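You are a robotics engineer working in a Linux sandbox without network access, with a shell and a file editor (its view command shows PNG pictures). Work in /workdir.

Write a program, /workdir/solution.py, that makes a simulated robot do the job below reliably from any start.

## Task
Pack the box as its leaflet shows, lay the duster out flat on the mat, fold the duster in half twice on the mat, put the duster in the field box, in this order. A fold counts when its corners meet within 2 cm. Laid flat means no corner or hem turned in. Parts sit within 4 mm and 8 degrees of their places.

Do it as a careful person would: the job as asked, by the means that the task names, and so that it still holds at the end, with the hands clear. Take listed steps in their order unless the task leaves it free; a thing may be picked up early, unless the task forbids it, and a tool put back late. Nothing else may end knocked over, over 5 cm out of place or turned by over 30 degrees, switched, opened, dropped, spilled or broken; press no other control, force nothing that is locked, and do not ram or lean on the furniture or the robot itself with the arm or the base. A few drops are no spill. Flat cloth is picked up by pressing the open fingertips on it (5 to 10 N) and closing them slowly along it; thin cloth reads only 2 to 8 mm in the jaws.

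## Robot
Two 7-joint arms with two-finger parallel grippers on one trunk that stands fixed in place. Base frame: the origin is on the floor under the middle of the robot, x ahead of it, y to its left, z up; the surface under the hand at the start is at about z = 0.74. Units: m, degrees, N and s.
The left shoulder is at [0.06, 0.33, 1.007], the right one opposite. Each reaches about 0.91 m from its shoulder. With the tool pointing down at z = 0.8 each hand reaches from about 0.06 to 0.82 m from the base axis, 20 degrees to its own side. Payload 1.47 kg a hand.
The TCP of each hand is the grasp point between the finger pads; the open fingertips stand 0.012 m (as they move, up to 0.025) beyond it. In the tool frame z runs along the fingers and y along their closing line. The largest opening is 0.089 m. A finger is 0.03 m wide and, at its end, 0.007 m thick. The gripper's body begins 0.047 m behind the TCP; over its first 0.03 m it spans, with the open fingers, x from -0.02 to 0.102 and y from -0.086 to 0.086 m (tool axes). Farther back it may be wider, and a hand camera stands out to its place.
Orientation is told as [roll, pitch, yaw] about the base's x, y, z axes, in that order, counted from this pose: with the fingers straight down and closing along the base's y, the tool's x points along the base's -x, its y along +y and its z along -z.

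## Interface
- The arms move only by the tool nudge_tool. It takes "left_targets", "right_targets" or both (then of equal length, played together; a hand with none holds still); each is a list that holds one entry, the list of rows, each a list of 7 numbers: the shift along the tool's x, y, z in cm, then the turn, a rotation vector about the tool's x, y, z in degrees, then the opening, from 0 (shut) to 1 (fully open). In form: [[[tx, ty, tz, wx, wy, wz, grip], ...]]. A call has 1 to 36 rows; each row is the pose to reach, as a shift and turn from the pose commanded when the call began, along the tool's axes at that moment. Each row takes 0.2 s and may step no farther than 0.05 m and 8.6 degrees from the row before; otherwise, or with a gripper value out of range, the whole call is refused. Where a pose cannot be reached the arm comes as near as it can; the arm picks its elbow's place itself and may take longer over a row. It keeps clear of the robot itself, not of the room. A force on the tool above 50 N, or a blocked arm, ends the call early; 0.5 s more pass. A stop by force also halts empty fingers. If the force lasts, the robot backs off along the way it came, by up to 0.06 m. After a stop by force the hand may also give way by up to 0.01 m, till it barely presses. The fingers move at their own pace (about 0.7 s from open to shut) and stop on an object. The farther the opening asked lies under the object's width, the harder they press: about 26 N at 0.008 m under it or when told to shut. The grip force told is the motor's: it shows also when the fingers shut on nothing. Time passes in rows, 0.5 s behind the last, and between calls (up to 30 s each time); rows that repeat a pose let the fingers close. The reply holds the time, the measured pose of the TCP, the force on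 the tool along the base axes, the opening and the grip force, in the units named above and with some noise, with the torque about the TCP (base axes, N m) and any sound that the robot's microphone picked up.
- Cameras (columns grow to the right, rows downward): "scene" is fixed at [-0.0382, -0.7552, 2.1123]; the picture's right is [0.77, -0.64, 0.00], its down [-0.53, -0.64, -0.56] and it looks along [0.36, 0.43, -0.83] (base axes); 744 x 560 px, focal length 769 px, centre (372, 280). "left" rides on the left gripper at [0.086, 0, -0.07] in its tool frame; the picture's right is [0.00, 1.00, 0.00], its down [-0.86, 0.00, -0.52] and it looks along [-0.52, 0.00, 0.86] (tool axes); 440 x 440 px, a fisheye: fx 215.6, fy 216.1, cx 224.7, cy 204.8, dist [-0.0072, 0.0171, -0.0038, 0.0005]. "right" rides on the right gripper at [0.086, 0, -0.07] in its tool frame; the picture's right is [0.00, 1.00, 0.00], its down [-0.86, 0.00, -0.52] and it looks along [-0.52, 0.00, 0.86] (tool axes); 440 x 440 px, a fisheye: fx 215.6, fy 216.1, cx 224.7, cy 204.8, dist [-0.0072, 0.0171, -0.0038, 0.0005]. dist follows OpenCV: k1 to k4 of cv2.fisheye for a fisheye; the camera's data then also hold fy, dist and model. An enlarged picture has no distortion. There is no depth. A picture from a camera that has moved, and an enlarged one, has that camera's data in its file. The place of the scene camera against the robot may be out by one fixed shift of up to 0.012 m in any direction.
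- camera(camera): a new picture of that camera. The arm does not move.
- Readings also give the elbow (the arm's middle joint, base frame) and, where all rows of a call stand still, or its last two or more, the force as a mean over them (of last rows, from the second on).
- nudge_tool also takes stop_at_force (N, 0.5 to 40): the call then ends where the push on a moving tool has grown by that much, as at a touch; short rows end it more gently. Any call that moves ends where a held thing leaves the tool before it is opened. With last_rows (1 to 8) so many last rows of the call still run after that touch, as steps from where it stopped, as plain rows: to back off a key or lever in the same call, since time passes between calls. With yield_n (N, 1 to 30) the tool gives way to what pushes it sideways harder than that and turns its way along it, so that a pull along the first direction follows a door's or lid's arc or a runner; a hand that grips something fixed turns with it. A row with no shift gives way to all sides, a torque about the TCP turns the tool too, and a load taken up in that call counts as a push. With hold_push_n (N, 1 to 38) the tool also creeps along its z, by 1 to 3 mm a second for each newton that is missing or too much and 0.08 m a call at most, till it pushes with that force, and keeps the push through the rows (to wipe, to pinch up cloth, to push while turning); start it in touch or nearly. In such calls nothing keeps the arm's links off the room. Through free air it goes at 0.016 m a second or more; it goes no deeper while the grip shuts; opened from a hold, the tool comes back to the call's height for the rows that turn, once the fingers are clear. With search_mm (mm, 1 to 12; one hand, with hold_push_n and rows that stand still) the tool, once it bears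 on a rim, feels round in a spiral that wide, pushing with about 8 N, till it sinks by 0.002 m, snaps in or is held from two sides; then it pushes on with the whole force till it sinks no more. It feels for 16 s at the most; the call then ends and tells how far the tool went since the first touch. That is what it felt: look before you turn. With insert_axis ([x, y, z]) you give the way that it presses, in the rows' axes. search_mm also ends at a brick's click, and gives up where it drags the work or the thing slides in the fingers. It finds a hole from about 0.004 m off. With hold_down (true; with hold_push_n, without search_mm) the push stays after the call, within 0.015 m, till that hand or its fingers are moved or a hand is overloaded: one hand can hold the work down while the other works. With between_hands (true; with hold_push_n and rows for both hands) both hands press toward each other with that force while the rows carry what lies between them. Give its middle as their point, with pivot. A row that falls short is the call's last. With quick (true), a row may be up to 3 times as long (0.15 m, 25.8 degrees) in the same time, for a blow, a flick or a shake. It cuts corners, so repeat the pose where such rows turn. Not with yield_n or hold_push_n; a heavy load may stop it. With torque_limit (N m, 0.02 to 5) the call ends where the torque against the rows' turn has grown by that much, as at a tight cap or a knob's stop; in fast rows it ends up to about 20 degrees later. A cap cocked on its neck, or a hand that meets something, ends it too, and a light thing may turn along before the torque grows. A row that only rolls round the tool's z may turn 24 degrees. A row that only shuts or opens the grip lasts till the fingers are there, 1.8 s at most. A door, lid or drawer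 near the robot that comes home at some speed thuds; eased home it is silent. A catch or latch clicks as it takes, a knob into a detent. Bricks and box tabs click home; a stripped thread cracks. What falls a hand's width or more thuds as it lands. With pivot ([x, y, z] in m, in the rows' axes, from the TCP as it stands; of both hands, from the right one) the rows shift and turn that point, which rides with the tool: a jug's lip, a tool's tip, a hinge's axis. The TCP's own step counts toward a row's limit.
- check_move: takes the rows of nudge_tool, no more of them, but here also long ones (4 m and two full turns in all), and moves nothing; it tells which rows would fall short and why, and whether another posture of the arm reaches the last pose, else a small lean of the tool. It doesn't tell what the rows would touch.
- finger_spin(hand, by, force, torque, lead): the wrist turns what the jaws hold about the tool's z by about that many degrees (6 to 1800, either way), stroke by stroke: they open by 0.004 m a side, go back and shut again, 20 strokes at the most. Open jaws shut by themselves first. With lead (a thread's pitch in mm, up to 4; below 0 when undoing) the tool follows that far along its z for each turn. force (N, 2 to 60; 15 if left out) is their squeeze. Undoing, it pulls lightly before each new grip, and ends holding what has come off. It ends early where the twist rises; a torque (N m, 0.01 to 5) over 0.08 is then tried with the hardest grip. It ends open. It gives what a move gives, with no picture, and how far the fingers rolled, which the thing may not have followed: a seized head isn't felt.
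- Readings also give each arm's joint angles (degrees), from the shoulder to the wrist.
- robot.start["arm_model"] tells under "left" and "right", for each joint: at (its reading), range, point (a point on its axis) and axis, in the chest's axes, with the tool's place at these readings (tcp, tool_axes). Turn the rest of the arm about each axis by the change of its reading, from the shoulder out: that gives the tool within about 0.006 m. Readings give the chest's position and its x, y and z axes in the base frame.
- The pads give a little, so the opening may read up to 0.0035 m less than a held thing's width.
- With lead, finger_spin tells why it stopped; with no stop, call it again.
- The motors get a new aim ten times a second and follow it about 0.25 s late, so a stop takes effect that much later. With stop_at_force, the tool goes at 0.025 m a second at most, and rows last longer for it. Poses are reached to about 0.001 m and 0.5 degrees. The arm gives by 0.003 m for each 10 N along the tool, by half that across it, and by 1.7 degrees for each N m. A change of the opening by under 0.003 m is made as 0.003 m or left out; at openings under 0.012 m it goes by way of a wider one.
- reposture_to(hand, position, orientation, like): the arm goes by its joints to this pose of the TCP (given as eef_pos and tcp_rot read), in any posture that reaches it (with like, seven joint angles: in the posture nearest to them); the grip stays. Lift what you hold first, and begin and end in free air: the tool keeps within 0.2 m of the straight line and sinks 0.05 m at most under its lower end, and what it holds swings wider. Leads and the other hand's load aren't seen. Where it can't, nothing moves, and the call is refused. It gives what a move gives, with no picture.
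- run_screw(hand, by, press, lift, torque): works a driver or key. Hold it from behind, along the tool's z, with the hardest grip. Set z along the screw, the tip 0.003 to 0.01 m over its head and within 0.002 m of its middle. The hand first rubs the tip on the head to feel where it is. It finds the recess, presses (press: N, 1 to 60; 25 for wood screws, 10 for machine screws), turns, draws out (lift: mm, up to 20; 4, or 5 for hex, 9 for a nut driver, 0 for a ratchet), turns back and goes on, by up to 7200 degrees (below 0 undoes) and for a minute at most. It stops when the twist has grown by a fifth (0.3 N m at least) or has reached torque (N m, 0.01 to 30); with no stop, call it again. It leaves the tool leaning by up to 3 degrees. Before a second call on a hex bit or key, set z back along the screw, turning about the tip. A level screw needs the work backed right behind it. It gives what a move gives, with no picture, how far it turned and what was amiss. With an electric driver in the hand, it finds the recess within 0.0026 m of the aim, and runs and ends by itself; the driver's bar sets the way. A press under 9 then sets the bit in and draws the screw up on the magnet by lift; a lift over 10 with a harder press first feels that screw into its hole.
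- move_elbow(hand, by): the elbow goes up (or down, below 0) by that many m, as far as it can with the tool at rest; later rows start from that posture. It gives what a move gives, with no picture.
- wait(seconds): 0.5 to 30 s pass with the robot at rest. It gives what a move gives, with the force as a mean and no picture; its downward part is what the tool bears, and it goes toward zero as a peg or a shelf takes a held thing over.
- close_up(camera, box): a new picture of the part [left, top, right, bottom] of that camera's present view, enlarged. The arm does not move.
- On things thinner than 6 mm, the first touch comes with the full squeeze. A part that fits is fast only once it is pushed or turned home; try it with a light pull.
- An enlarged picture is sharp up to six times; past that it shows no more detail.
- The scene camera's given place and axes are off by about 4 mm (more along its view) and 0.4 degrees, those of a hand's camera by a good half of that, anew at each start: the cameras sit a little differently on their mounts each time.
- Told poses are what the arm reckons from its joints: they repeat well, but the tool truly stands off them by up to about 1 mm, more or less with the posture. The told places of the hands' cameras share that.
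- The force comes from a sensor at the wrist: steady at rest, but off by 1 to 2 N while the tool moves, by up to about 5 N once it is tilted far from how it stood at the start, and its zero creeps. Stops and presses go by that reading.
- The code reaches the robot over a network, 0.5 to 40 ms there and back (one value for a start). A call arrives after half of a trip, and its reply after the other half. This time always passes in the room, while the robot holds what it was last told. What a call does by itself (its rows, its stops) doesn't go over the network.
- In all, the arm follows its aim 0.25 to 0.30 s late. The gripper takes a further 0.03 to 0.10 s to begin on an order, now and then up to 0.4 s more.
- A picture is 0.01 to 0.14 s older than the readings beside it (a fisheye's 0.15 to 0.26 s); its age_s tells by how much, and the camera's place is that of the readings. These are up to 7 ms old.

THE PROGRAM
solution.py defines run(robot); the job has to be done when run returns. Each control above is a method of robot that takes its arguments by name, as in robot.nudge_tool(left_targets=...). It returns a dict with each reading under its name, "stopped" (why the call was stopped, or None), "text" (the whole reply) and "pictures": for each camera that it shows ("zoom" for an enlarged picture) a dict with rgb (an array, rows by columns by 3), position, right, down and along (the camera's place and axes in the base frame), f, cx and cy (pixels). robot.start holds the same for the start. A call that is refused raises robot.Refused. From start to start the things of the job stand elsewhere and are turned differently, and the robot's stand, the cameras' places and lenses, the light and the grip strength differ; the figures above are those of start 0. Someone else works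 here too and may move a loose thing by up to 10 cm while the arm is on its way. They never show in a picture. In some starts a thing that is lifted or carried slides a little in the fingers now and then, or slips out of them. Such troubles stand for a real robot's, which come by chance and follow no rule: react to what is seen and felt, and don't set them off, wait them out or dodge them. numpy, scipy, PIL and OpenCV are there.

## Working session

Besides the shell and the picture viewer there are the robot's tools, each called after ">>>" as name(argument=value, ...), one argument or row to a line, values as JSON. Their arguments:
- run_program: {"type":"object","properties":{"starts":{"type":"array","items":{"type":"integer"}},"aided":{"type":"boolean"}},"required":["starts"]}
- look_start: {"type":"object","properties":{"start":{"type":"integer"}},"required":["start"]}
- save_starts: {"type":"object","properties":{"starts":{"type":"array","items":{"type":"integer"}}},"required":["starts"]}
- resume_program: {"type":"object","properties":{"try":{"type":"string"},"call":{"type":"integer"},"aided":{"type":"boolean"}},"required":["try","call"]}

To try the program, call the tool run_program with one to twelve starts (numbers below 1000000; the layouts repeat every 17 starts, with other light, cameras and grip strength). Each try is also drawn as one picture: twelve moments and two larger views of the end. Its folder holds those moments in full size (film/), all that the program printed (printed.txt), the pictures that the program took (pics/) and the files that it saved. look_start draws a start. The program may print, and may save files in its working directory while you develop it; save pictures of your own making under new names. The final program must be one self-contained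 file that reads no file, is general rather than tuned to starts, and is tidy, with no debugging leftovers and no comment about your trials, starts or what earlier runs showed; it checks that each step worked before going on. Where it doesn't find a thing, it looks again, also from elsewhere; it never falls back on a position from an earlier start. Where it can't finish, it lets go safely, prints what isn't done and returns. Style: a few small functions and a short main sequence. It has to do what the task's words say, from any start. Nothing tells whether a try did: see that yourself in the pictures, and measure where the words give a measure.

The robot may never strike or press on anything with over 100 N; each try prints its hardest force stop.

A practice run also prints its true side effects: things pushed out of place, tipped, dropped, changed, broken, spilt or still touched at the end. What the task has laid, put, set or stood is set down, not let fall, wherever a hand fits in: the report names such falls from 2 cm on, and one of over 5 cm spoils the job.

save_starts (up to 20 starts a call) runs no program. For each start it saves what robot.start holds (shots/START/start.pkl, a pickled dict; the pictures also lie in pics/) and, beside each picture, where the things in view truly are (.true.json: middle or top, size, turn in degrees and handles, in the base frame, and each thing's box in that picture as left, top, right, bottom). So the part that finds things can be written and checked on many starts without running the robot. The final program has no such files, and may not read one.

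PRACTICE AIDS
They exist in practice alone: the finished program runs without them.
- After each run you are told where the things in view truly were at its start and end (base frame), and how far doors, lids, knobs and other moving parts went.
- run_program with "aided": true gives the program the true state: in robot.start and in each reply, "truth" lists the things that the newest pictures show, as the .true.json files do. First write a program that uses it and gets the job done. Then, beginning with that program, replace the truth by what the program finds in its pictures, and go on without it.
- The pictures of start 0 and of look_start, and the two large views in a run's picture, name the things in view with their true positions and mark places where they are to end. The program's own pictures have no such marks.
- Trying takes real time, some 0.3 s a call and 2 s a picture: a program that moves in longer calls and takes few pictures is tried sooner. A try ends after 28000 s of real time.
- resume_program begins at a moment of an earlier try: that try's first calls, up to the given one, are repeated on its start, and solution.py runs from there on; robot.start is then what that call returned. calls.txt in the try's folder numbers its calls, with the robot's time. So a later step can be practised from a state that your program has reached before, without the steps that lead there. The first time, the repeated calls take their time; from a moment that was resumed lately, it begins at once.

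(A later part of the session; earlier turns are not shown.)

```bash
cd /workdir && cat dev/core.py dev/mk.sh dev/main_cloth.py dev/main_pack.py dev/guard.py dev/debug.py
```

```text
import itertools

import numpy as np
import cv2
from scipy import ndimage, optimize
from scipy.spatial.transform import Rotation as Rot

TABLE = 0.74
HANDS = ('left', 'right')
SIDE = {'left': 1, 'right': -1}
OTHER = {'left': 'right', 'right': 'left'}
SHOULDER = {'left': np.array([0.06, 0.33, 1.007]), 'right': np.array([0.06, -0.33, 1.007])}
FULL_OPEN = 0.0887
TOOL_DOWN = np.diag([-1.0, 1.0, -1.0])
LOW = TABLE + 0.024                 # height of the TCP with the shut fingertips on the table
UP = np.array([0, 0, 1, 0, 0, 0, 0.0])


class Trouble(Exception):
    """A step could not be done."""


def note(*words):
    pass


def unit(deg):
    return np.array([np.cos(np.radians(deg)), np.sin(np.radians(deg))])


def bearing(v):
    return float(np.degrees(np.arctan2(v[1], v[0])))


def wrap(deg, period=360):
    return (deg + period / 2) % period - period / 2


def dist(a, b):
    return float(np.linalg.norm(np.asarray(a) - np.asarray(b)))


def square(centre, half, z=TABLE):
    return [[centre[0] + a * half[0], centre[1] + b * half[1], z] for a in (-1, 0, 1) for b in (-1, 0, 1)]


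def retreat(opening):
    """How far the fingertips draw back as they open."""
    return 0.013 * opening ** 3


def orient(yaw, lean=(0, 0)):
    """Tool axes for a yaw and a lean (degrees, the level direction in which the fingers point)."""
    tilt = Rot.from_rotvec([lean[1], -lean[0], 0], degrees=True)
    return (tilt * Rot.from_euler('z', yaw, degrees=True)).as_matrix() @ TOOL_DOWN


def angles(axes):
    """The yaw and the lean of these tool axes."""
    z = axes[:, 2]
    lean = unit(bearing(z)) * np.degrees(np.arccos(np.clip(-z[2], -1, 1)))
    return -bearing((orient(0, lean).T @ axes)[:, 0]), lean


def azimuth(hand, p):
    return bearing(np.asarray(p[:2]) - SHOULDER[hand][:2])


def wrist_span(hand, p, lean=(0, 0)):
    """Distance from the shoulder to the wrist; the arm is straight at 0.649 m."""
    z = orient(0, lean)[:, 2]
    w = np.asarray(p) - 0.247 * z - SHOULDER[hand]
    return np.hypot(w @ z, np.linalg.norm(w - (w @ z) * z) - 0.076)


def pose(p, yaw, lean=(0, 0), grip=0.0):
    return np.array([*p, yaw, *lean, grip], float)


def reaching(hand, p, yaw, grip=0.0):
    """A pose that leans as much as the arm needs: outward when far away, inward when high and close to the shoulder."""
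    out = unit(azimuth(hand, p))
    far = next((a for a in range(0, 80, 2) if wrist_span(hand, p, out * a) < 0.63), 80)
    close = np.clip(200 * (0.38 - dist(p[:2], SHOULDER[hand][:2])), 0, 25) * np.clip((p[2] - 0.8) / 0.15, 0, 1)
    return pose(p, yaw, out * (far or -close), grip)


def wrist_turn(hand, p, yaw):
    """How far the last joint stands from its middle; it ends at about 170 degrees."""
    return abs(yaw - azimuth(hand, p) - 180)


def hull(q):
    """Level corners of the gripper's body and camera at a pose."""
    shape = np.array([[-0.025, 0.088], [0.03, 0.088], [0.105, 0.03], [0.105, -0.03], [0.03, -0.088], [-0.025, -0.088]])
    return q[:2] + shape @ [-unit(q[3]), unit(q[3] + 90)]


class Arms:
    """Moves the hands through poses [x, y, z, yaw, lean x, lean y, grip]; yaw counts whole turns of the wrist."""

    def __init__(self, robot):
        self.robot = robot
        self.state = robot.start
        self.grip = {h: min(1.0, self.width(h) / FULL_OPEN) for h in HANDS}

    def pos(self, hand):
        return np.array(self.state[hand + '_eef_pos'], float)

    def axes(self, hand):
        return Rot.from_euler('xyz', self.state[hand + '_tcp_rot'], degrees=True).as_matrix() @ TOOL_DOWN

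    def force(self, hand):
        return np.array(self.state[hand + '_force'], float)

    def width(self, hand):
        return self.state[hand + '_gripper_width']

    def now(self, hand):
        yaw, lean = angles(self.axes(hand))
        guess = azimuth(hand, self.pos(hand)) + 180 + SIDE[hand] * self.state[hand + '_joint angles'][6]
        return pose(self.pos(hand), guess + wrap(yaw - guess), lean, self.grip[hand])

    def but(self, hand, p=None, yaw=None, lean=None, grip=None):
        """The present pose with some of its parts changed."""
        q = self.now(hand)
        for part, value in ((slice(0, 3), p), (3, yaw), (slice(4, 6), lean), (6, grip)):
            if value is not None:
                q[part] = value
        return q

    def call(self, control, **arguments):
        try:
            return getattr(self.robot, control)(**arguments)
        except self.robot.Refused as refusal:
            raise Trouble(f'the robot refused a call ({refusal})') from refusal

    def send(self, rows, **options):
        for hand, poses in rows.items():
            p, axes = self.pos(hand), self.axes(hand)
            options[hand + '_targets'] = [[
                np.r_[axes.T @ (q[:3] - p) * 100,
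                      Rot.from_matrix(axes.T @ orient(q[3], q[4:6])).as_rotvec(degrees=True),
                      np.clip(q[6], 0, 1)].tolist() for q in poses]]
            self.grip[hand] = poses[-1][6]
        self.state = self.call('nudge_tool', **options)
        note('sent', self.state, len(poses))

    def lift_elbow(self, hand):
        """Brings the elbow back up if it has swung aside, as it does bit by bit."""
        side = np.cross(self.pos(hand) - 0.247 * self.axes(hand)[:, 2] - SHOULDER[hand], UP[:3])
        if abs((self.state[hand + '_elbow'] - SHOULDER[hand]) @ side) > 0.11 * np.linalg.norm(side):
            self.state = self.call('move_elbow', hand=hand, by=0.4)
            note('ELBOW', hand, self.state[hand + '_elbow'], self.state['time_s'])

    def move(self, ways, step=0.045, turn=8.0, **options):
        """Plays lists of waypoints, one list a hand, together. Tells whether all hands arrived."""
        if options.get('quick'):
            step, turn = 2 * step, 2.5 * turn
        for hand in ways:
            if self.pos(hand)[2] > TABLE + 0.15:
                self.lift_elbow(hand)
        rows = {h: [self.now(h)] for h in ways}
        for k in range(max(len(w) for w in ways.values())):
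            legs = {h: (rows[h][-1], w[min(k, len(w) - 1)]) for h, w in ways.items()}
            n = max(max(dist(a[:3], b[:3]) / step, np.linalg.norm(a[3:6] - b[3:6]) / turn * 1.05, 1) for a, b in legs.values())
            n = int(np.ceil(n))
            for h, (a, b) in legs.items():
                rows[h] += [a + (b - a) * i / n for i in range(1, n + 1)]
        rows = {h: r[1:] for h, r in rows.items()}
        while True:
            n = min(next((i for i, q in enumerate(r[:36]) if np.linalg.norm(q[3:6] - self.now(h)[3:6]) > 165), 36)
                    for h, r in rows.items())
            part = {h: r[:n] for h, r in rows.items()}
            rows = {h: r[n:] for h, r in rows.items()}
            self.send(part, **options)
            if self.state['stopped'] or any(dist(self.pos(h), r[-1][:3]) > 0.012 for h, r in part.items()):
                note('short', {h: (self.now(h), r[-1]) for h, r in part.items()})
                return False
            if not any(rows.values()):
                return True

    def aim_camera(self, poses):
        """Goes quickly to these poses and rests there, since a picture is older than the readings."""
        return self.move({h: [q] * 3 for h, q in poses.items()}, quick=True)

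    def picture(self, camera):
        reply = self.call('camera', camera=camera)
        note('picture', reply)
        return reply['pictures'][camera]

    def zoom(self, camera, points):
        """An enlarged picture that just holds these points."""
        cam = lens(self, camera)
        uv = project(cam, np.asarray(points, float))
        size = np.array(cam['rgb'].shape[1::-1])
        lo, hi = np.clip(uv.min(0), 0, size - 20), np.clip(uv.max(0), 20, size)
        reply = self.call('close_up', camera=camera, box=[int(v) for v in (*lo, *np.maximum(hi, lo + 19))])
        note('picture', reply)
        return reply['pictures']['zoom']


def lens(arms, camera):
    """The camera's data at the present pose, good enough to aim an enlargement."""
    cam = dict(arms.robot.start['pictures'][camera])
    if camera != 'scene':
        axes = arms.axes(camera)
        cam.update(position=arms.pos(camera) + axes @ [0.086, 0, -0.07], right=axes[:, 1],
                   down=axes @ [-0.855, 0, -0.518], along=axes @ [-0.518, 0, 0.855])
    return cam


def project(pic, points):
    d = np.asarray(points, float) - pic['position']
    x, y, z = d @ pic['right'], d @ pic['down'], d @ pic['along']
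    if pic.get('model') == 'fisheye':
        r = np.hypot(x, y) + 1e-12
        t = np.arctan2(r, z)
        scale = t * np.polyval([*pic['dist'][::-1], 1], t * t) / r
    else:
        scale = 1 / np.maximum(z, 1e-3)
    return np.stack([pic['cx'] + pic['f'] * scale * x, pic['cy'] + pic.get('fy', pic['f']) * scale * y], -1)


def sample(pic, points, image=None):
    """The picture's colours at a grid of points in space; black outside the picture."""
    uv = (project(pic, points) - 0.5).astype(np.float32)
    return cv2.remap(pic['rgb'] if image is None else image, uv[..., 0], uv[..., 1], cv2.INTER_LINEAR)


class Plan:
    """A level grid; rows run along x and columns along y."""

    def __init__(self, centre, half, z=TABLE, res=0.001):
        self.res, self.origin = res, np.asarray(centre[:2]) - half
        n = np.round(2 * np.broadcast_to(half, 2) / res).astype(int)
        x, y = np.meshgrid(*(self.origin[i] + res * np.arange(n[i]) for i in (0, 1)), indexing='ij')
        self.points = np.dstack([x, y, np.full_like(x, z)])

    def xy(self, pixels):
        """Base coordinates of (column, row) pixels."""
        return self.origin + self.res * np.asarray(pixels, float)[..., ::-1]
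cd /workdir; cat dev/core.py dev/debug.py dev/see.py dev/fit.py dev/models.py dev/pack.py dev/cloth.py dev/$1 dev/guard.py > solution.py; python3 -m py_compile solution.py


CAP, LAP, PULL = 330, 0.014, 0.007
def run(robot):
    arms = Arms(robot)
    mat = np.array(_find(robot.start, 'mat')[0]['top'][:2])
    d = Duster(arms, mat)
    last = None
    while True:
        try:
            d.stow(d.second_fold(d.first_fold(d.lay_flat(last))), [0.3435, mat[1] - 0.445])
            meet(arms, 'stowed')
            return
        except Trouble as trouble:
            note('TROUBLE', trouble)
            if arms.state['time_s'] > CAP or arms.pos('right')[1] < mat[1] - 0.39: return
            d.let_go()
            last = 'misplaced' if 'reach' in str(trouble) else None


CAP = 190
def run(robot):
    arms = Arms(robot)
    mat = locate_mat(arms)
    note('MAT', mat)
    arms.move({'left': [Duster(arms, mat).parked('left')]}, quick=True)
    p = Packer(arms, mat)
    p.pack()
    print('packed', p.packed)


_run = run
def run(robot):
    try:
        _run(robot)
    except Exception:
        import traceback
        note(traceback.format_exc())
        print('EXC', traceback.format_exc().strip().split('\n')[-1][:100])
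import time as _time
np.set_printoptions(precision=3, suppress=True, linewidth=250)
_T0 = _time.time()
_LOG = open('log.txt', 'w')
def _things(r):
    t = r.get('truth')
    return [] if t is None else t['things'] if isinstance(t, dict) else t
def _find(r, name):
    return [t for t in _things(r) if t['name'] == name]
_n = [0]
def note(*w):
    if w[0] == 'sent':
        r = w[1]
        extra = [l[:150] for l in r['text'].split('\n') if not l.startswith(('time_s', 'left_', 'right_', 'chest', 'left joints allow', 'right joints allow', 'stops so far'))]
        s = f"  [{_time.time()-_T0:.0f}s sim {r['time_s']}] {w[2]} rows " + ' | '.join(f"{h[0]} {r[h+'_eef_pos']} {r[h+'_tcp_rot']} F {r[h+'_force']} w {r[h+'_gripper_width']} e {np.round(r[h+'_elbow'],2).tolist()} q7 {r[h+'_joint angles'][6]:.0f}" for h in HANDS) + (f'\n  NOTE {extra}' if extra else '')
    elif w[0] == 'picture':
        d = _find(w[1], 'duster')
        s = "  picture" + (f" TRUTH {d[0]['own_corners']} open {d[0]['lies_open']} top {d[0]['top_z']}" if d else '')
    else:
        s = ' '.join(str(v) for v in w)
    _LOG.write(s + '\n'); _LOG.flush()
def show(name, im):
    _n[0] += 1
    cv2.imwrite(f'dbg{_n[0]:02d}_{name}.png', im[..., ::-1] if im.ndim == 3 else im)
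def resumed(robot):
    if 'left' not in (robot.start.get('pictures') or {}):
        pics = {c: robot.camera(camera=c)['pictures'][c] for c in (*HANDS, 'scene')}
        robot.start['pictures'] = pics
def jaws(arms, h, name, r=0.045):
    A = arms.axes(h); p = arms.pos(h)
    pts = [p + A @ [0, b * r, 0.015 + c * r] for b in (-1, 1) for c in (-1, 1)]
    cam = lens(arms, h); uv = project(cam, np.array([p + A @ [0, 0, 0.015]]))[0]; k = int(r / 0.12 * 216)
    reply = arms.robot.close_up(camera=h, box=[int(np.clip(v, 0, 440)) for v in (uv[0] - k, uv[1] - k, uv[0] + k, uv[1] + k)])
    note('picture', reply)
    show(name + h[0], reply['pictures']['zoom']['rgb'])
def spot(arms, h, p, name, r=0.05):
    pic = arms.zoom(h, [[p[0] + a * r, p[1] + b * r, TABLE] for a in (-1, 1) for b in (-1, 1)])
    show(name + h[0], pic['rgb'])
def draw(o, marks=(), rect=None):
    im = o.image.copy()
    px = lambda p: tuple(int(v) for v in ((np.asarray(p[:2]) - o.plan.origin) / o.plan.res)[::-1])
    for p in marks:
        cv2.circle(im, px(p), 7, (255, 0, 0), 2)
    if rect is not None:
        for p in rect.corners():
            cv2.circle(im, px(p), 2, (0, 0, 255), -1)
    return im[::-1, ::-1]
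def variant(robot, n, salt=0):
    return int(abs(np.asarray(robot.start['pictures']['scene']['position']).sum()) * 1e4 // (1 + 6 * salt)) % n
def layout(robot):
    T = {0: [0.694, 0.086], 1: [0.592, 0.066], 2: [0.619, 0.193], 3: [0.666, 0.005], 4: [0.688, 0.021], 5: [0.691, 0.079], 6: [0.652, 0.01], 7: [0.58, 0.056], 8: [0.673, 0.103], 9: [0.575, 0.004], 10: [0.607, 0.083], 11: [0.612, 0.044], 13: [0.625, 0.031], 14: [0.607, 0.072], 15: [0.614, 0.017], 16: [0.622, 0.074]}
    c = _find(robot.start, 'duster')[0]['centre'][:2]
    return min(T, key=lambda k: dist(T[k], c))
def truth_of(arms):
    return _find(arms.robot.close_up(camera='left', box=[0, 0, 440, 440]), 'duster') or _find(arms.robot.close_up(camera='right', box=[0, 0, 440, 440]), 'duster')
def report(d, o, rect, name):
    C = sorted(rect.corners(), key=lambda c: (c[0] < rect.centre[0], c[1] < rect.centre[1]))
    show(name, draw(o, rect=rect)[40:640, 60:660])
    T = truth_of(d.arms)
    note('REPORT', name, round(d.arms.state['time_s']), 's share', round(o.area / DUSTER.prod(), 3), 'off', round(1000 * abs(rect.outside(o.rim)).max()), 'gaps', [round(1000 * dist(c, o.nearest(c))) for c in C],
         *(('true', [round(1000 * min(dist(c, t[:2]) for t in T[0]['own_corners'])) - 6 for c in C], T[0]['lies_open'], T[0]['top_z']) if T else ()))
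def meet(arms, name, rect=None):
    T = truth_of(arms)
    if T:
        C = np.array(T[0]['own_corners']); D = np.linalg.norm(C[:, None] - C, axis=2) * 1000
        note('STAGE', name, round(arms.state['time_s']), 's', *(() if rect is None else (rect.size.round(3),)), 'd', sorted(int(v) for v in D[np.triu_indices(4, 1)] if v < 200), 'top', T[0]['top_z'], 'open', T[0]['lies_open'])
        note('corners', name, C.tolist())
def side(arms, name, hands=HANDS, box=(125, 110, 325, 310)):
    ims = []
    for h in hands:
        reply = arms.robot.close_up(camera=h, box=list(box))
        ims.append(reply['pictures']['zoom']['rgb'])
    T = _find(reply, 'duster')
    note('SIDE', name, {h: arms.width(h) for h in HANDS}, T and T[0]['own_corners'])
    show(name, np.hstack(ims))
import pickle as _pickle
_KEPT = []
_LAST = [[]]
_note0 = note
def note(*w):
    if w[0] == 'picture':
        _LAST[0] = _things(w[1])
    _note0(*w)
def keep(name, pic, arms):
    _KEPT.append(dict(name=name, pic={k: v for k, v in pic.items() if not (isinstance(v, np.ndarray) and v.ndim == 2)}, pos=arms.pos('right'), axes=arms.axes('right'), width=arms.width('right'), things=_LAST[0], time=arms.state['time_s']))
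    _pickle.dump(_KEPT, open('data.pkl', 'wb'))
def truth_near(kind, place):
    T = [t for t in _LAST[0] if t['name'] == kind.name]
    if not T:
        return None
    c = put(place, [0, 0, kind.size[2] / 2])
    t = min(T, key=lambda t: dist(t['centre'], c))
    return 'true-est', np.round((t['centre'] - c) * 1000, 1).tolist(), 'yaw', 0 if kind.round else round(wrap(t['yaw'] - bearing(place[:, 0]), 180 if kind is PACK else 360), 1), 'tilt', t['tilt']
def trace(arms, name, along, points=None):
    T = truth_of(arms)
    if T:
        points = points or {h: arms.pos(h)[:2] for h in HANDS}
        C = np.array(T[0]['own_corners']); A = np.array([unit(along), unit(along + 90)]); o = (points['left'] + points['right']) / 2
        note('TRACE', name, round(along, 1), (np.c_[(C[:, :2] - o) @ A.T, C[:, 2] - TABLE] * 1000).round().astype(int).tolist(), 'hands', [((points[h] - o) @ A.T * 1000).round(1).tolist() for h in HANDS])
def study(d, packet):
    corner = packet.rect.at(1, -1)
    for yaw in (90, 140):
        d.arms.aim_camera({'right': pose([*(corner - 0.0 * unit(yaw + 180)), 0.85], yaw, grip=1), 'left': d.parked('left')})
        keep('corner', d.arms.zoom('right', square(corner, (0.045, 0.045))), d.arms)
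        show('corner', _KEPT[-1]['pic']['rgb'])
```

```bash
cd /workdir && sed -n 205,235p dev/cloth.py; cat dev/see.py; cat dev/x28.py dev/x34.py dev/tr.sh dev/sum.sh dev/folds.py
```

```text
        left, right = (self.arms.now(h) for h in HANDS)
        width, was = dist(left[:2], right[:2]) + 0.003, line + wrap(bearing(left - right) - line)
        first = np.clip((left + right)[:2] / 2, [0.33, self.y - 0.1], [0.58, self.y + 0.1])
        ways = {h: [] for h in HANDS}
        for t in np.linspace(0, 1, 2 + int(abs(line - was) / 12)):
            turned = {h: q[3] + (yaws[h] - q[3]) * t for h, q in zip(HANDS, (left, right))}
            for h, way in self.pair([(first + (middle - first) * t, height, was + (line - was) * t)], width, turned).items():
                ways[h] += way
        self.carry(ways, HANDS, step=0.035)
        return width

    def stretch(self, middle, height, span, yaws):
        """Hangs the cloth from both hands and pulls it taut from about this span; returns the true span."""
        place = [(middle, height, 90)]
        self.carry(self.pair(place, span - 0.03, yaws), HANDS, step=0.04)
        self.carry(self.pair(place, span + 0.07, yaws), HANDS, step=0.003, stop_at_force=2.0)
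        note('stretched', round(span, 3), round(dist(self.arms.pos('left'), self.arms.pos('right')), 3))  # debug
        return dist(self.arms.pos('left')[:2], self.arms.pos('right')[:2]) - 0.006

    def lay(self, start, end, hang, width, yaws, line=90):
        """Lowers the hanging cloth while drawing it out on the mat."""
        way = unit(bearing(end - start))
        self.carry(self.pair([(start, hang + 0.005, line), (start + 0.06 * way, hang - 0.025, line),
                              (end - 0.035 * way, 0.02, line), (end, 0.005, line)], width, yaws), HANDS, step=0.025)

    def runway(self, hang):
        """The near and the far end of the hands' way when they lay out cloth that hangs this long."""
        return np.array([np.interp(hang, (0.29, 0.38), (0.31, 0.245)), self.y]), np.array([0.65, self.y])

    # ---- laying out flat



# ---------------------------------------------------------------- seeing the duster

DUSTER = np.array([0.410, 0.311])


def yellowness(rgb):
    r, g, b = cv2.split(cv2.GaussianBlur(rgb.astype(np.float32), (0, 0), 0.8))
    return np.where(g > 0.6 * r, (np.minimum(r, g) - b) / (r + g + b + 15), 0).astype(np.float32)


def largest(mask):
    labels, n = ndimage.label(mask)
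    return ndimage.binary_fill_holes(labels == 1 + np.argmax(np.bincount(labels.ravel())[1:])) if n else mask


class Rect:
    """A level rectangle: its middle, the bearing of its first side, and its two side lengths."""

    def __init__(self, x, y, angle, length, width):
        self.centre, self.angle, self.size = np.array([x, y]), angle, np.array([length, width])
        self.axes = np.array([unit(angle), unit(angle + 90)])

    def at(self, a, b):
        """The point at these shares (-1 to 1) of the half sides."""
        return self.centre + (np.array([a, b]) * self.size / 2) @ self.axes

    def outside(self, points):
        """How far the points lie outside the rim; negative inside."""
        return (abs((points - self.centre) @ self.axes.T) - self.size / 2).max(-1)

    def corners(self):
        return np.array([self.at(a, b) for a, b in ((1, 1), (-1, 1), (-1, -1), (1, -1))])


class Outline:
    """The outline of the yellow cloth in a picture, laid on a level plan."""

    def __init__(self, pic, plan, allowed=True):
        self.image = sample(pic, plan.points)
        self.plan = plan
        rough = largest(ndimage.binary_opening((sample(pic, plan.points, yellowness(pic['rgb'])) > 0.13) & allowed, iterations=2))
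        if rough.sum() * plan.res ** 2 < 0.003:
            raise Trouble('the duster is not in sight')
        tint = self.image.astype(np.float32) @ np.float32([0.5, 0.5, -1])
        core = ndimage.binary_erosion(rough, iterations=7)
        level = cv2.GaussianBlur(tint * core, (0, 0), 10) / (cv2.GaussianBlur(np.float32(core), (0, 0), 10) + 1e-6)
        self.mask = largest(core | rough & (tint > 0.5 * level))
        self.area = self.mask.sum() * plan.res ** 2
        self.centre = plan.xy(np.argwhere(self.mask).mean(0)[::-1])
        raw = max(cv2.findContours(self.mask.astype(np.uint8), cv2.RETR_EXTERNAL, cv2.CHAIN_APPROX_NONE)[0], key=len)
        raw = ndimage.gaussian_filter1d(plan.xy(raw[:, 0]), 1.5, axis=0, mode='wrap')
        arc = np.r_[0, np.cumsum(np.linalg.norm(np.diff(raw, axis=0), axis=1))]
        self.rim = np.stack([np.interp(np.arange(0, arc[-1], 0.001), arc, raw[:, i]) for i in (0, 1)], 1)
        if cv2.contourArea(np.float32(self.rim), oriented=True) < 0:
            self.rim = self.rim[::-1]

    def nearest(self, p):
        return self.rim[np.argmin(np.linalg.norm(self.rim - p, axis=1))]

    def tips(self, span=30, widest=135):
        """Convex bends of the outline as (point, inward bearing, angle), sharpest first."""
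        ahead, behind = (np.roll(self.rim, -k, 0) - self.rim for k in (span, -span))
        first = np.degrees(np.arctan2(ahead[:, 1], ahead[:, 0]))
        angle = (np.degrees(np.arctan2(behind[:, 1], behind[:, 0])) - first) % 360
        peaks = np.flatnonzero((angle == ndimage.minimum_filter1d(angle, span + 1, mode='wrap')) & (angle < widest))
        return [(self.rim[i], first[i] + angle[i] / 2, angle[i]) for i in sorted(peaks, key=lambda i: angle[i])]

    def sides(self):
        """Pairs of tips that may end a side of the cloth, as (flaw, first tip, second tip, full length), counterclockwise."""
        tips = [(np.argmin(np.linalg.norm(self.rim - p, axis=1)), p, angle) for p, _, angle in self.tips(widest=150)]
        for (i, p, a), (j, q, b) in itertools.permutations(tips, 2):
            bow = (np.roll(self.rim, -i, 0)[:(j - i) % len(self.rim)] - p) @ unit(bearing(q - p) - 90)
            if 0.24 < dist(p, q) < 0.44 and bow.max() < 0.06:
                length = DUSTER[int(dist(p, q) < 0.335)]
                yield abs(dist(p, q) - length) + 0.5 * bow.max() - 0.3 * bow.min() + 0.0006 * (abs(a - 92) + abs(b - 92)), p, q, length

    def fit(self, size, free=False):
        """The rectangle of this size (if free: of about this size) that the most of the outline follows."""
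        rim, trials = self.rim[::4], []
        for angle in range(0, 180, 2):
            axes = np.array([unit(angle), unit(angle + 90)])
            lo, hi = np.percentile(rim @ axes.T, [4, 96], axis=0) + [size / 2, -size / 2]
            trials += [[*(np.array([a, b]) @ axes), angle, *size] for a in (lo[0], hi[0]) for b in (lo[1], hi[1])]
        start = min(trials, key=lambda t: abs(np.clip(Rect(*t).outside(rim), -0.015, 0.04)).mean())
        n = 5 if free else 3
        best = optimize.least_squares(lambda v: Rect(*v, *start[n:]).outside(rim), start[:n], loss='cauchy',
                                      f_scale=0.003, x_scale=[1, 1, 200, 1, 1][:n]).x
        return Rect(*best, *start[n:])

    def corner_gaps(self, rect):
        return np.array([dist(c, self.nearest(c)) for c in rect.corners()])

CAP, INSET, LAP, PULL = 999, 0.045, 0.010, 0.005
def run(robot):
    resumed(robot)
    arms = Arms(robot)
    mat = np.array([0.482, 0.024])
    d = Duster(arms, mat)
    C = np.array(truth_of(arms)[0]['own_corners'])
    d.second_fold(d.measure(C[:, :2].mean(0) + 0.077 * unit(102), DUSTER * [1.01, 0.51]))


CAP, INSET, LAP, PULL = 999, 0.045, 0.011, 0.005
def run(robot):
    resumed(robot)
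    arms = Arms(robot)
    mat = np.array([0.482, 0.024])
    d = Duster(arms, mat)
    C = np.array(truth_of(arms)[0]['own_corners'])
    p = d.second_fold(d.measure(C[:, :2].mean(0) + 0.077 * unit(102), DUSTER * [1.01, 0.51]))
    d.smooth(p)
    p = d.check_fold(p.rect.centre, DUSTER * 0.51)
cd /workdir; date +%T; for r in "$@"; do for d in runs/$r*; do echo "$d $(grep -oE '^  \[[0-9]+s sim [0-9.]+' $d/log.txt | sed -n '1p;$p' | tr '\n' ' ')"; grep -E '^(TRACE|widths|TROUBLE|Trace)' $d/log.txt | sed 's/ hands.*//; s/, /,/g; s/TRACE //' | cut -c1-120; done; done; python3 dev/folds.py "$@"
# usage: sum.sh run
for d in $(ls -d runs/$1_start* | sort -t t -k3 -n); do echo "== ${d##*start}: $(grep -E '^(FLAT|TROUBLE|STAGE|hang|widths|REPORT|HOLD|stretched)' $d/log.txt | sed -E "s/widths //; s/'left': /L/; s/'right': /R/; s/0\.00([0-9]+)/\1/g; s/FLAT\? /@F/; s/REPORT /@/; s/STAGE /@/; s/VARIANT /V/; s/share //; s/, /,/g; s/hang (0\.[0-9]{2}).*/h\1/; s/TROUBLE/!!/; s/stretched [0-9.]* /s/; s/HOLD/H/; s/[{}]//g" | tr '\n' ' ' | sed 's/@/\n  /g')"; done | cut -c1-220
import sys,glob,re,ast,numpy as np
def table(path):
    out=[]; along=15; size=[0,0]; stray=0
    for l in open(path):
        if l.startswith('MEASURE'):
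            m=re.match(r'MEASURE \[(.*?)\] \[(.*?)\] (\S+) stray (\S+)',l); size=[float(v) for v in m[2].split()]; along=float(m[3]); stray=float(m[4]); cen=[float(v) for v in m[1].split()]
        if l.startswith('corners'):
            name=l.split()[1]; C=np.array(ast.literal_eval(l[l.index('[['):]))
            D=np.linalg.norm(C[:,None]-C,axis=2)
            a=np.radians(along if name!='stowed' else 90); A=np.array([[np.cos(a),np.sin(a)],[-np.sin(a),np.cos(a)]])
            U=np.c_[C[:,:2]@A.T,C[:,2]]*1000
            if D.max()>0.2:
                pr=[(i,j) for i in range(4) for j in range(i+1,4) if D[i,j]<0.1]
                s=' '.join(str((U[j]-U[i] if C[j,2]>C[i,2] else U[i]-U[j]).round().astype(int).tolist()).replace(' ','') for i,j in sorted(pr,key=lambda p:C[p[0],0]))
                out.append(f'{name}1 {size[0]*1000:.0f}x{size[1]*1000:.0f} s{stray*1000:.0f} a{along:.0f} {s}')
            else:
                R=(U-[*U.mean(0)[:2],741]).round().astype(int)
                out.append(f'{name} {size[0]*1000:.0f}x{size[1]*1000:.0f} s{stray*1000:.0f} max {D.max()*1000:.0f} '+str(R.tolist()).replace(' ',''))
    return out
for run in sys.argv[1:]:
    for d in sorted(glob.glob(f'/workdir/runs/{run}_start*'),key=lambda d:int(d.split('start')[-1])):
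        try: t=table(d+'/log.txt')
        except Exception as e: t=[repr(e)]
        if t: print(d.split('/')[-1].replace('start',''),' | '.join(t))
```

```bash
cd /workdir && cat dev/pack.py
```

```text
# ---------------------------------------------------------------- packing the box

HOVER = 0.93                        # height of the TCP with the fingertips over the tallest part
SLIDE = 0.02                        # how far a part may slide down in the jaws
SUNK = FOAM_TOP - BOX_FLOOR
# Spots on the mat, from its middle: for changing a grip, and for parts that are in the way.
NEAR_SPOTS, FAR_SPOTS = [(-0.12, -0.13), (-0.12, -0.03)], [(-0.1, 0.07), (-0.18, 0.09), (-0.06, 0)]


def hand_place(q):
    """The hand at a pose, as a place whose z runs from the fingertips to the wrist and whose x points away from the camera."""
    return np.r_[np.c_[orient(q[3], q[4:6]) @ TOOL_DOWN, q[:3]], [[0, 0, 0, 1]]]


def tips(width):
    """How far the fingertips stand beyond the TCP."""
    return LOW - TABLE - retreat(width / FULL_OPEN)


def backed(q, by):
    """A pose drawn back along the fingers."""
    return np.r_[put(hand_place(q), [0, 0, by]), q[3:]]


def clearance(q, points):
    """The least gap between the hand at a pose and these points."""
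    u, v, rise = put(np.linalg.inv(hand_place(q)), points).T
    rise, half = rise + tips(q[6] * FULL_OPEN), q[6] * FULL_OPEN / 2
    fingers = [abs(u) - 0.0175, 0.9 * (abs(v) - half - 0.007 - 0.47 * rise), -rise]
    body = [u - 0.025, -u - 0.105, abs(v) - 0.088, 0.79 * abs(v) - 0.61 * u - 0.088, 0.07 - rise]
    return min(np.max(fingers, 0).min(), np.max(body, 0).min())


class Grip:
    """A hold on a part: the place of the hand in the part's axes, and the width between the jaws."""

    def __init__(self, kind, hand):
        self.kind, self.hand = kind, hand
        self.width = kind.size[int(abs(hand[1, 1]) > 0.7)]
        self.fits = upright(hand) and (kind.round or abs(hand[1, 1]) > 0.7 and (kind is PACK or hand[0, 0] < 0))
        self.squeeze = 0.005 if kind.round else 0.008

    def pose(self, place, gap=None):
        """The hand's pose with the part at this place, and the jaws shut on it or this much wider."""
        hand = place @ self.hand
        yaw, lean = angles(hand[:3, :3] @ TOOL_DOWN)
        ahead = azimuth('right', hand[:3, 3])
        return pose(hand[:3, 3], ahead + (yaw - ahead) % 360, lean, (self.width + (gap or -self.squeeze)) / FULL_OPEN)

    def place(self, q):
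        """Where the part is with the hand at this pose."""
        return hand_place(q) @ np.linalg.inv(self.hand)

    def clearance(self, q, points):
        """The least gap between these points and the hand with its part."""
        return min(clearance(q, points), self.kind.clearance(self.place(q), points))


def grip_at(kind, fingertips):
    """The grip with the fingertips at this place in the part's axes."""
    return Grip(kind, moved(fingertips, [0, 0, tips(Grip(kind, fingertips).width)]))


def grips_from_above(kind, place):
    """The grips on the upper end of a standing part or across a lying one, as (flaw, grip)."""
    if abs(place[2, 2]) > 0.7:
        end = np.eye(4) if upright(place) else moved(np.eye(4), 2 * kind.middle, [180, 0, 0])
        for turn, rise in itertools.product(range(0, 360, 10 if kind.round else 90), (0, 0.005, 0.01, 0.015)):
            grip = grip_at(kind, end @ frame(0, 0, turn, kind.hold + rise))
            yield 0.3 * rise + 0.01 * (not grip.fits), grip
    else:
        for turn, roll, along, sink in itertools.product((0, 180), (0, -22, 22), (0, -0.012, 0.012, -0.024, 0.024), (0.012, 0.004, -0.008)):
            middle = put(place, [0, 0, 0.45 * kind.shoulder + along])
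            depth = min(sink, middle[2] - TABLE - (0.014 if roll else 0.003))
            if depth > (0.001 if kind.round else 0.011 + middle[2] - put(place, kind.corners)[:, 2].max()):
                fingertips = moved(moved(frame(*middle[:2], bearing(place[:, 2]) + turn, middle[2]), [0, 0, 0], [roll, 0, 0]), [0, 0, -depth])
                yield 0.1 * abs(along) - 0.3 * depth + 0.0004 * abs(roll), grip_at(kind, np.linalg.inv(place) @ fingertips)


class Packer:
    def __init__(self, arms, mat):
        self.arms, self.mat, self.error, self.gains = arms, mat, np.zeros(6), np.ones(3)
        self.box, self.loose, self.packed, self.grip = None, [], 0, None
        self.suspect, self.failed, self.searches = None, [], 0
        # The backs of the signs on the next table.
        self.signs = np.array([[x, mat[1] - 0.69, z] for x in np.arange(0.2, 0.9, 0.01) for z in (0.76, 0.88, 1.005)])

    def slot(self, index):
        return moved(self.box, [FOAM_X, SLOTS[index][1], BOX_FLOOR], [0, 0, -90])

    def known(self):
        return self.loose + [(SLOTS[i][0], self.slot(i)) for i in range(self.packed)]

    def missing(self):
        kinds = [kind for kind, _ in SLOTS]
        return [kind for kind in dict.fromkeys(kinds) if kinds.count(kind) > sum(k is kind for k, _ in self.known())]

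    def obstacles(self, but=None):
        walls = [put(self.box, beads(corners)) for corners, _ in RIM + FOAM + HOLES]
        return np.vstack([put(place, kind.skin) for kind, place in self.known() if place is not but] + walls + [self.signs])

    def go(self, poses, **options):
        if not self.arms.move({'right': poses}, **options):
            raise Trouble('the hand was stopped on its way')

    # ---- looking

    def view(self, centre, height, yaw=90):
        self.arms.aim_camera({'right': reaching('right', [*(np.asarray(centre[:2]) - 0.05 * unit(yaw)), height], yaw, 1)})

    def look(self, points, error=None):
        pic = remounted(self.arms.zoom('right', points), self.error if error is None else error)
        return {**pic, 'rgb': np.uint8(np.clip(pic['rgb'] * self.gains, 0, 255))}

    def locate_box(self):
        """Finds the box, and from two opposite views its exact place and the error of the camera's mount."""
        stages = [(0.015, RIM + FOAM), (0.008, RIM + FOAM)] + [(reach, RIM + FOAM + HOLES) for reach in (0.004, 0.002, 0.001)]
        for centre in self.mat + [[0, -0.44], [-0.08, -0.55], [-0.08, -0.3]]:
            self.view(centre, 1.14)
            pic = self.look(square(centre, (0.3, 0.24)))
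            box, self.gains = find_box(pic, centre), self.gains * colour_gains(pic)
            if box is not None:
                pics = []
                for yaw in (270, 90):
                    self.view(put(box, [FOAM_X, 0, 0]), 0.99, yaw)
                    pics.append(self.look(square(box[:2, 3], (0.15, 0.14), TABLE + BOX[2]), np.zeros(6)))
                box, share, error = fit_box(pics, box, stages, calibrate=True)
                note('BOX', box[:2, 3] * 1000, round(bearing(box[:, 0]), 2), round(share, 2), error * [1e3, 1e3, 1e3, 1, 1, 1])  # debug
                if share > 0.3:
                    self.box, self.error = box, self.error if self.packed else error
                    return
        raise Trouble('the field box is not in sight')

    def may_rest(self, kind, centre, radius, in_slots):
        """A test whether a place is near this point, within reach, and clear of the foam and of the known parts."""
        to_foam, known = np.linalg.inv(moved(self.box, [FOAM_X, 0, 0])), [put(place, k.middle) for k, place in self.known()]

        def allowed(place):
            spine = put(place, np.outer(np.linspace(0, 2, 5), kind.middle))
            return (dist(spine[2, :2], centre[:2]) < radius and dist(spine[2, :2], SHOULDER['right'][:2]) < 0.69 and 0.2 < spine[2, 0] < 0.735
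                    and (in_slots and upright(place) or (abs(put(to_foam, spine)) > [0.03, 0.125, FOAM_TOP - 0.01]).any(1).all())
                    and all(dist(spine[2], middle) > 0.022 for middle in known))
        return allowed

    def explained(self):
        """The solids whose colours in a picture need no other part to explain them."""
        parts = [(put(place, kind.corners), colour) for kind, place in self.known() for _, colour in kind.solids + kind.labels]
        return parts + [(put(self.box, corners), 'wood') for corners, _ in HOLES]

    def examine(self, kind, middle):
        """Looks at a spot from two sides, and lists the part if it is there."""
        over, pics = [middle[0], max(middle[1], self.mat[1] - 0.59), 0.975], []
        for yaw in (90, 270) if self.arms.now('right')[3] < 180 else (270, 90):
            self.arms.aim_camera({'right': reaching('right', over, yaw + (0, 40, -30)[self.searches % 3], 0.6)})
            pics.append(self.look(square(middle, (0.095, 0.095), 0.785)))
            keep('examine', pics[-1], self.arms)  # debug
        score, place = find_in_space(pics, kind, self.may_rest(kind, middle, 0.06, True), self.explained())
        note('EXAMINE', kind.name, middle, round(score, 2), *(() if place is None else (put(place, kind.middle), 'tilt', round(np.degrees(np.arccos(place[2, 2]))), truth_near(kind, place))))  # debug
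        if score > max(0.52, 0.62 - 0.025 * self.searches) and self.may_rest(kind, middle, 0.08, True)(place):
            flat = levelled(kind, place)
            self.loose.append((kind, flat if abs(put(flat, kind.corners) - put(place, kind.corners)).max() < 0.008 else place))

    def survey(self):
        """Lists the parts that are not packed yet. While some are missing, it looks farther round, and for fallen ones."""
        self.loose, examined = [], []
        near, aside = (put(self.box, [0.165, -0.01, 0])[:2], 90), (self.mat + [-0.14, -0.03], 90)
        others = [(self.box[:2, 3], 90), (put(self.box, [0.2, -0.03, 0])[:2], 270), (self.mat + [0.08, -0.17], 270), (near[0] + [0.05, -0.1], 90)]
        for index, (centre, yaw) in enumerate([near, aside, near] + others + [aside]):
            self.view(centre, 1.14, yaw)
            pic = self.look(square(centre + [0.04, 0], (0.17, 0.22), 0.82))
            keep('survey', pic, self.arms)  # debug
            for kind in self.missing():
                found = find_standing(pic, kind, self.may_rest(kind, centre, 0.3, False))
                note('SURVEY', index, kind.name, [(round(s, 2), np.round(p[:2, 3] * 1000).tolist(), round(bearing(p[:, 0]))) for s, p in found if s > 0.4])  # debug
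                for score, place in found:
                    if score > (0.72 if kind is CHECKER else 0.62) and kind is not self.suspect and kind in self.missing():
                        self.loose.append((kind, place))
            for kind in self.missing() if index > 1 else ():
                for score, place in find_fallen(pic, kind, self.may_rest(kind, centre, 0.3, True), self.explained())[:20]:
                    middle = put(place, kind.middle)
                    fresh = all(dist(middle[:2], m[:2]) > 0.05 for k, m in examined if k is kind) and self.may_rest(kind, centre, 0.3, True)(place)
                    if fresh and score > (0.6 if kind is PACK else 0.5) - 0.035 * (index - 2) and kind in self.missing():
                        examined.append((kind, middle))
                        self.examine(kind, middle)
            if not self.missing():
                return

    def seated(self):
        """Whether the next slot holds its part."""
        kind, place = SLOTS[self.packed][0], self.slot(self.packed)
        q = pose([*place[:2, 3], HOVER + 0.01], bearing(self.box[:, 0]) + 90, grip=0.6)
        if dist(q[:3], self.arms.pos('right')) > 0.02:
            self.arms.aim_camera({'right': q})
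        pic = self.look(put(place, prism(0.07, 0.07, SUNK, kind.size[2])))
        keep('placed', pic, self.arms)  # debug
        score = max(resemblance(pic, kind, moved(place, [x, y, 0]), SUNK)[0] for x in (-0.002, 0, 0.002) for y in (-0.002, 0, 0.002))
        note('SEATED', kind.name, round(score, 2), truth_near(kind, place))  # debug
        return score > 0.6

    # ---- taking

    def grips(self, kind, place):
        """The ways to take a part, as (merit, grip)."""
        others = self.obstacles(but=place)
        others = np.vstack([others[np.linalg.norm(others[:, :2] - place[:2, 3], axis=1) < 0.25], [0, 0, 0]])
        for flaw, grip in grips_from_above(kind, place):
            q = grip.pose(place, 0.012)
            gap, strain = clearance(q, others), wrist_turn('right', q, q[3])
            failures = sum(dist(q[:3], f[:3]) < 0.01 and abs(q[3] - f[3]) < 30 for f in self.failed)
            if gap > 0.002 and strain < 166 and failures < 2:
                yield (min(gap, 0.012) - flaw - 0.00001 * abs(q[3] - 90) - 0.1 * max(0, hull(q)[:, 0].max() - 0.75)
                       - 0.0003 * max(0, strain - 150) - 0.005 * failures), grip

    def choose(self):
        """The part for the next slot or, if the fingers have no room there, a part beside it."""
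        wanted = [(kind, place) for kind, place in self.loose if kind is SLOTS[self.packed][0]]
        self.searches = 0 if wanted else self.searches + 1
        if not wanted:
            raise Trouble('the next part is not in sight')
        apart = [min(dist(put(place, kind.middle)[:2], put(w, k.middle)[:2]) for k, w in wanted) for kind, place in self.loose]
        options = [(merit - 0.02 * (not upright(place)) - 10 * d, (kind, place))
                   for d, (kind, place) in zip(apart, self.loose) if d < 0.15 for merit, _ in self.grips(kind, place)]
        return max(options, key=lambda option: option[0], default=(0, wanted[0]))[1]

    def inspect(self, kind, place, q):
        """Corrects a standing part's place by a close look from above this pose."""
        height = max(HOVER, *(put(p, k.corners)[:, 2].max() + 0.045 for k, p in self.loose))
        if self.arms.pos('right')[2] < 1:
            self.go([self.arms.now('right') + 0.06 * UP, pose([*q[:2], 0.99], q[3], grip=q[6])], quick=True)
        self.arms.aim_camera({'right': pose([*q[:2], height], q[3], grip=q[6])})
        pic = self.look(put(place, prism(0.07, 0.07, 0, kind.size[2])))
        keep('hover', pic, self.arms)  # debug
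        score, seen = next(iter(find_standing(pic, kind, lambda p: dist(p[:2, 3], place[:2, 3]) < 0.03)), (0, place))
        note('HOVER', round(score, 2), np.round(seen[:2, 3] * 1000, 1), round(bearing(seen[:, 0]), 1), upright(seen), truth_near(kind, seen))  # debug
        if score < 0.6:
            raise Trouble('the part is not where it was')
        place[:] = seen

    def approach(self, kind, place):
        """The grip for a part, or None. Over one that was only seen from afar, it hovers till a close look confirms its place."""
        arms, afar = self.arms, kind is not self.suspect and place[2, 2] > 0.999 and place[2, 3] < TABLE + 0.001
        for looks in range(5):
            def here(q):
                return looks > 0 and dist(q[:2], arms.pos('right')[:2]) < 0.015 and abs(q[3] - arms.now('right')[3]) < 25
            _, grip = max(self.grips(kind, place), key=lambda g: g[0] + 0.003 * here(g[1].pose(place)), default=(0, None))
            note('GRIP', kind.name, *(() if grip is None else (grip.fits, grip.pose(place), 'gap', round(clearance(grip.pose(place, 0.012), self.obstacles(but=place)), 4))))  # debug
            if grip is None or not afar or here(grip.pose(place)):
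                break
            self.inspect(kind, place, grip.pose(place, 0.012))
        return grip

    def descend(self, q, last, force):
        """Goes to a pose from above, and feels its way over the last stretch along the fingers."""
        near = backed(q, last)
        self.go([near + max(0, self.arms.pos('right')[2] - near[2]) * UP, near], step=0.035)
        self.arms.move({'right': [q]}, stop_at_force=force)

    def take(self, grip, place):
        arms, q = self.arms, grip.pose(place, 0.012)
        self.failed.append(q)
        self.descend(q, put(np.linalg.inv(hand_place(q)) @ place, grip.kind.corners)[:, 2].max() + tips(grip.width) + 0.008, 6)
        note('TAKE', 1000 * (arms.pos('right') - q[:3]), arms.force('right'))  # debug
        if dist(arms.pos('right'), q[:3]) > 0.007:
            raise Trouble('the fingers meet something')
        arms.send({'right': [arms.but('right', grip=grip.pose(place)[6])] * 2})
        self.grip = Grip(grip.kind, np.linalg.inv(place) @ hand_place(arms.now('right')))
        self.loose = [(k, p) for k, p in self.loose if p is not place]
        self.check_hold()
        self.failed.pop()

    def pull_clear(self, kind, place):
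        """Slides or rolls a lying part sideways, into the open, under the shut fingertips."""
        things, middle = self.obstacles(but=place), put(place, [0, 0, 0.5 * kind.shoulder])
        sides = bearing(place[:, 2]) + np.array([90, -90])
        side = max(sides, key=lambda b: kind.clearance(frame(*0.03 * unit(b), 0, 0.03) @ place, things) + clearance(
            pose([*(middle[:2] + 0.04 * unit(b)), LOW], b), things))
        top = np.r_[middle[:2] + 0.004 * unit(side), middle[2] + tips(0)]
        poses = [pose(top, azimuth('right', top) + (yaw - azimuth('right', top)) % 360) for yaw in (side, side + 180)]
        q = max(poses, key=lambda q: min(0.003, clearance(q + 0.012 * UP, things)) - 0.001 * max(0, wrist_turn('right', q, q[3]) - 150))
        stroke, gain = (0.018, 0.009) if kind.round else (0.035, 0.035)
        for done in np.arange(0, 0.03, gain):
            self.descend(shifted(q, side, done), 0.04, 2)
            self.arms.send({'right': [shifted(self.arms.now('right'), side, t * stroke) for t in (0, 0.2, 0.4, 0.6, 0.8, 1, 1)]}, hold_push_n=4)
            note('PULL', self.arms.pos('right'), self.arms.force('right'))  # debug
            self.go([self.arms.now('right') + 0.012 * UP])
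        self.let_go()

    def holding(self):
        return self.grip is not None and abs(self.arms.width('right') - self.grip.width) < 0.003

    def check_hold(self):
        if not self.holding():
            raise Trouble('the part is not in the jaws')

    # ---- putting

    def carry(self, goal):
        """Carries the part to a little above this pose, just high enough to clear what stands on the way even if it slides."""
        start, things, goal = self.arms.now('right'), self.obstacles(), goal + (SLIDE + 0.01) * UP
        way = np.linspace(start, goal, 30)
        height = next((z for z in np.arange(max(start[2] + SLIDE, goal[2]), 1.04, 0.005)
                       if all(self.grip.clearance(q + (z - SLIDE - q[2]) * UP, things) > 0.008 for q in way)), 1.04)
        note('CARRY', round(height, 3))  # debug
        self.go([np.r_[q[:2], height, q[3:6], goal[6]] for q in (start, start, goal)] + [goal] * 3, step=0.04)
        self.check_hold()

    def regauge(self):
        """Sees how the upright part really sits in the jaws."""
        kind, q = self.grip.kind, self.arms.now('right')
        place = self.grip.place(q)
        pic = self.look(put(place, prism(0.06, 0.06, -0.03, kind.size[2])))
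        keep('held', pic, self.arms)  # debug
        seen, score = fit_held(pic, kind, place)
        rel = np.linalg.inv(place) @ seen  # debug
        note('HELD', round(score, 2), rel[:3, 3] * 1000, Rot.from_matrix(rel[:3, :3]).as_rotvec(degrees=True), truth_near(kind, seen))  # debug
        if score > 0.6:
            self.grip = Grip(kind, np.linalg.inv(seen) @ hand_place(q))

    def lower(self, q, force):
        """Goes down toward a pose till the part bears on something; returns the way that is left."""
        self.arms.move({'right': [q - 0.004 * UP]}, step=0.005, stop_at_force=force)
        note('DOWN', round(1000 * (self.arms.pos('right')[2] - q[2]), 1), self.arms.force('right'), self.arms.state['right_torque'])  # debug
        return self.arms.pos('right')[2] - q[2]

    def let_go(self):
        """Opens the jaws a little and draws the fingers out along their length."""
        arms = self.arms
        q, self.grip = arms.but('right', grip=min(1, (arms.width('right') + 0.012) / FULL_OPEN)), None
        back = backed(q, 0.045)
        high = back + max(0, HOVER + 0.01 - back[2]) * UP
        arms.send({'right': [q]})
        arms.move({'right': [back, high] + [pose(high[:3], q[3], grip=q[6])] * 2})

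    def insert(self):
        arms, kind = self.arms, self.grip.kind
        self.grip = Grip(kind, frame(0, 0, 180, self.grip.hand[2, 3]))
        self.carry(self.grip.pose(self.slot(self.packed)) + (BOX[2] - BOX_FLOOR) * UP)
        pic = self.look(put(self.slot(self.packed), prism(0.16, 0.12, 0.03, 0.04)))
        keep('slot', pic, arms)  # debug
        box, share, _ = fit_box([pic], self.box, [(reach, RIM + FOAM + HOLES) for reach in (0.003, 0.0015, 0.001)])
        note('SLOT', (put(box, [FOAM_X, SLOTS[self.packed][1], 0]) - self.slot(self.packed)[:3, 3])[:2] * 1000, round(bearing(box[:, 0]), 2), round(share, 2))  # debug
        if share < 0.38:
            raise Trouble('the box is not where it was')
        self.box = box
        self.regauge()
        q = self.grip.pose(self.slot(self.packed))
        self.go([q + (SUNK + 0.012) * UP, q + (SUNK + 0.006) * UP])
        if self.lower(q, 5) > SUNK - 0.008 and self.holding():
            arms.send({'right': [arms.now('right')] * 3}, hold_push_n=10, search_mm=4)
            note('SEARCH', 1000 * (arms.pos('right') - q[:3]), arms.force('right'), arms.state['right_torque'])  # debug
        if arms.pos('right')[2] - q[2] > SUNK - 0.008:
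            raise Trouble('the part does not find its slot')
        self.let_go()

    def set_down(self, place, spots, turns, room=0.02):
        """Puts the part on the mat, tilted as at this place, at the spot and turn that leave room and spare the wrist."""
        grip, things = self.grip, self.obstacles()

        def resting(spot, turn):
            turned = frame(0, 0, turn) @ place
            corners = put(turned, grip.kind.corners)
            return frame(*(self.mat + spot - corners.mean(0)[:2]), 0, TABLE - corners[:, 2].min()) @ turned

        def merit(place):
            q = grip.pose(place, 0.03)
            return min(room, grip.clearance(q, things)) - 0.001 * max(0, wrist_turn('right', q, q[3]) - 130)
        place = max((resting(spot, turn) for spot in spots for turn in turns), key=merit)
        self.carry(grip.pose(place))
        self.lower(grip.pose(place), 2.5)
        self.let_go()
        return place

    def set_aside(self, spots):
        """Puts the part on the mat; if it is upright, turned so that it can be taken as its slot needs it."""
        place = levelled(self.grip.kind, self.grip.place(self.arms.now('right')))
        self.set_down(place, spots, np.arange(-90, 90, 30) - bearing(place[:, 0 if abs(place[2, 2]) > 0.7 else 2]))

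    def stand_up(self):
        """Lays the lying part on the mat, takes it aslant there and tips it upright."""
        kind, heading = self.grip.kind, azimuth('right', self.mat + NEAR_SPOTS[0]) + 90
        place = levelled(kind, self.grip.place(self.arms.now('right')))
        middle = put(self.set_down(place, NEAR_SPOTS, [heading - bearing(place[:, 2])], 0.05), kind.middle)
        listed = len(self.loose)
        self.examine(kind, middle)
        if len(self.loose) == listed or abs(self.loose[-1][1][2, 2]) > 0.3:
            raise Trouble('the part does not lie where it was laid')
        place = self.loose[-1][1]
        tip = put(place, [0, 0, kind.hold - 0.012])
        aslant = moved(frame(*tip[:2], bearing(place[:, 2]), max(tip[2] - 0.003, TABLE + 0.014)), [0, 0, 0], [0, 50, 0])
        self.take(grip_at(kind, np.linalg.inv(place) @ aslant), place)
        self.go([self.grip.pose(place) + 0.07 * UP])
        self.set_down(np.eye(4), NEAR_SPOTS, [heading + 90 - bearing(self.grip.hand[:, 1])], 0.04)

    def handle(self, kind, place):
        """Brings a part one step nearer to its slot, or out of the way. Tells whether it went into its slot."""
        grip = self.approach(kind, place)
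        if grip is None:
            if abs(place[2, 2]) > 0.7:
                raise Trouble('the fingers have no room')
            self.pull_clear(kind, place)
            return False
        self.take(grip, place)
        if kind is not SLOTS[self.packed][0]:
            self.set_aside(FAR_SPOTS)
        elif place[2, 2] < -0.7:
            self.set_down(moved(np.eye(4), [0, 0, 0], [0, 130, 0]), NEAR_SPOTS, azimuth('right', self.mat + NEAR_SPOTS[0]) + np.array([90, -90]), 0.04)
        elif not upright(place):
            self.stand_up()
        elif not grip.fits:
            self.set_aside(NEAR_SPOTS + FAR_SPOTS)
        else:
            self.insert()
            return True
        return False

    def recover(self):
        """After trouble, frees the hand and sees anew where the box is."""
        try:
            if self.holding():
                self.set_aside(NEAR_SPOTS + FAR_SPOTS)
        except Trouble:
            pass
        self.let_go()
        self.locate_box()

    def pack(self):
        self.locate_box()
        for attempt in range(40):
            kind = SLOTS[self.packed][0]
            try:
                self.survey()
                kind, place = self.choose()
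                self.packed += self.handle(kind, place) and self.seated()
                self.suspect = None if upright(place) else kind
            except Trouble as trouble:
                note('TROUBLE', trouble, [(t['name'][:6], t['centre'], t['tilt']) for t in _things(self.arms.robot.camera(camera='right')) if t['name'] == kind.name])  # debug
                self.recover()
                self.packed += self.seated()
                self.suspect = kind
            if self.arms.state['time_s'] > CAP: return  # debug
            if self.packed == len(SLOTS):
                return
        raise Trouble('the box is not packed')


def locate_mat(arms):
    """The middle of the mat, as the left hand's camera sees it."""
    for centre, yaw in (([0.48, 0.07], 270), ([0.48, 0.07], 90), ([0.44, 0.15], 250), ([0.5, 0], 270)):
        arms.aim_camera({'left': reaching('left', [*(centre - 0.05 * unit(yaw)), 1.2], yaw, 1)})
        mat = find_mat(arms.zoom('left', square(centre, (0.32, 0.4))), centre)
        if mat is not None:
            return mat
    raise Trouble('the mat is not in sight')
```

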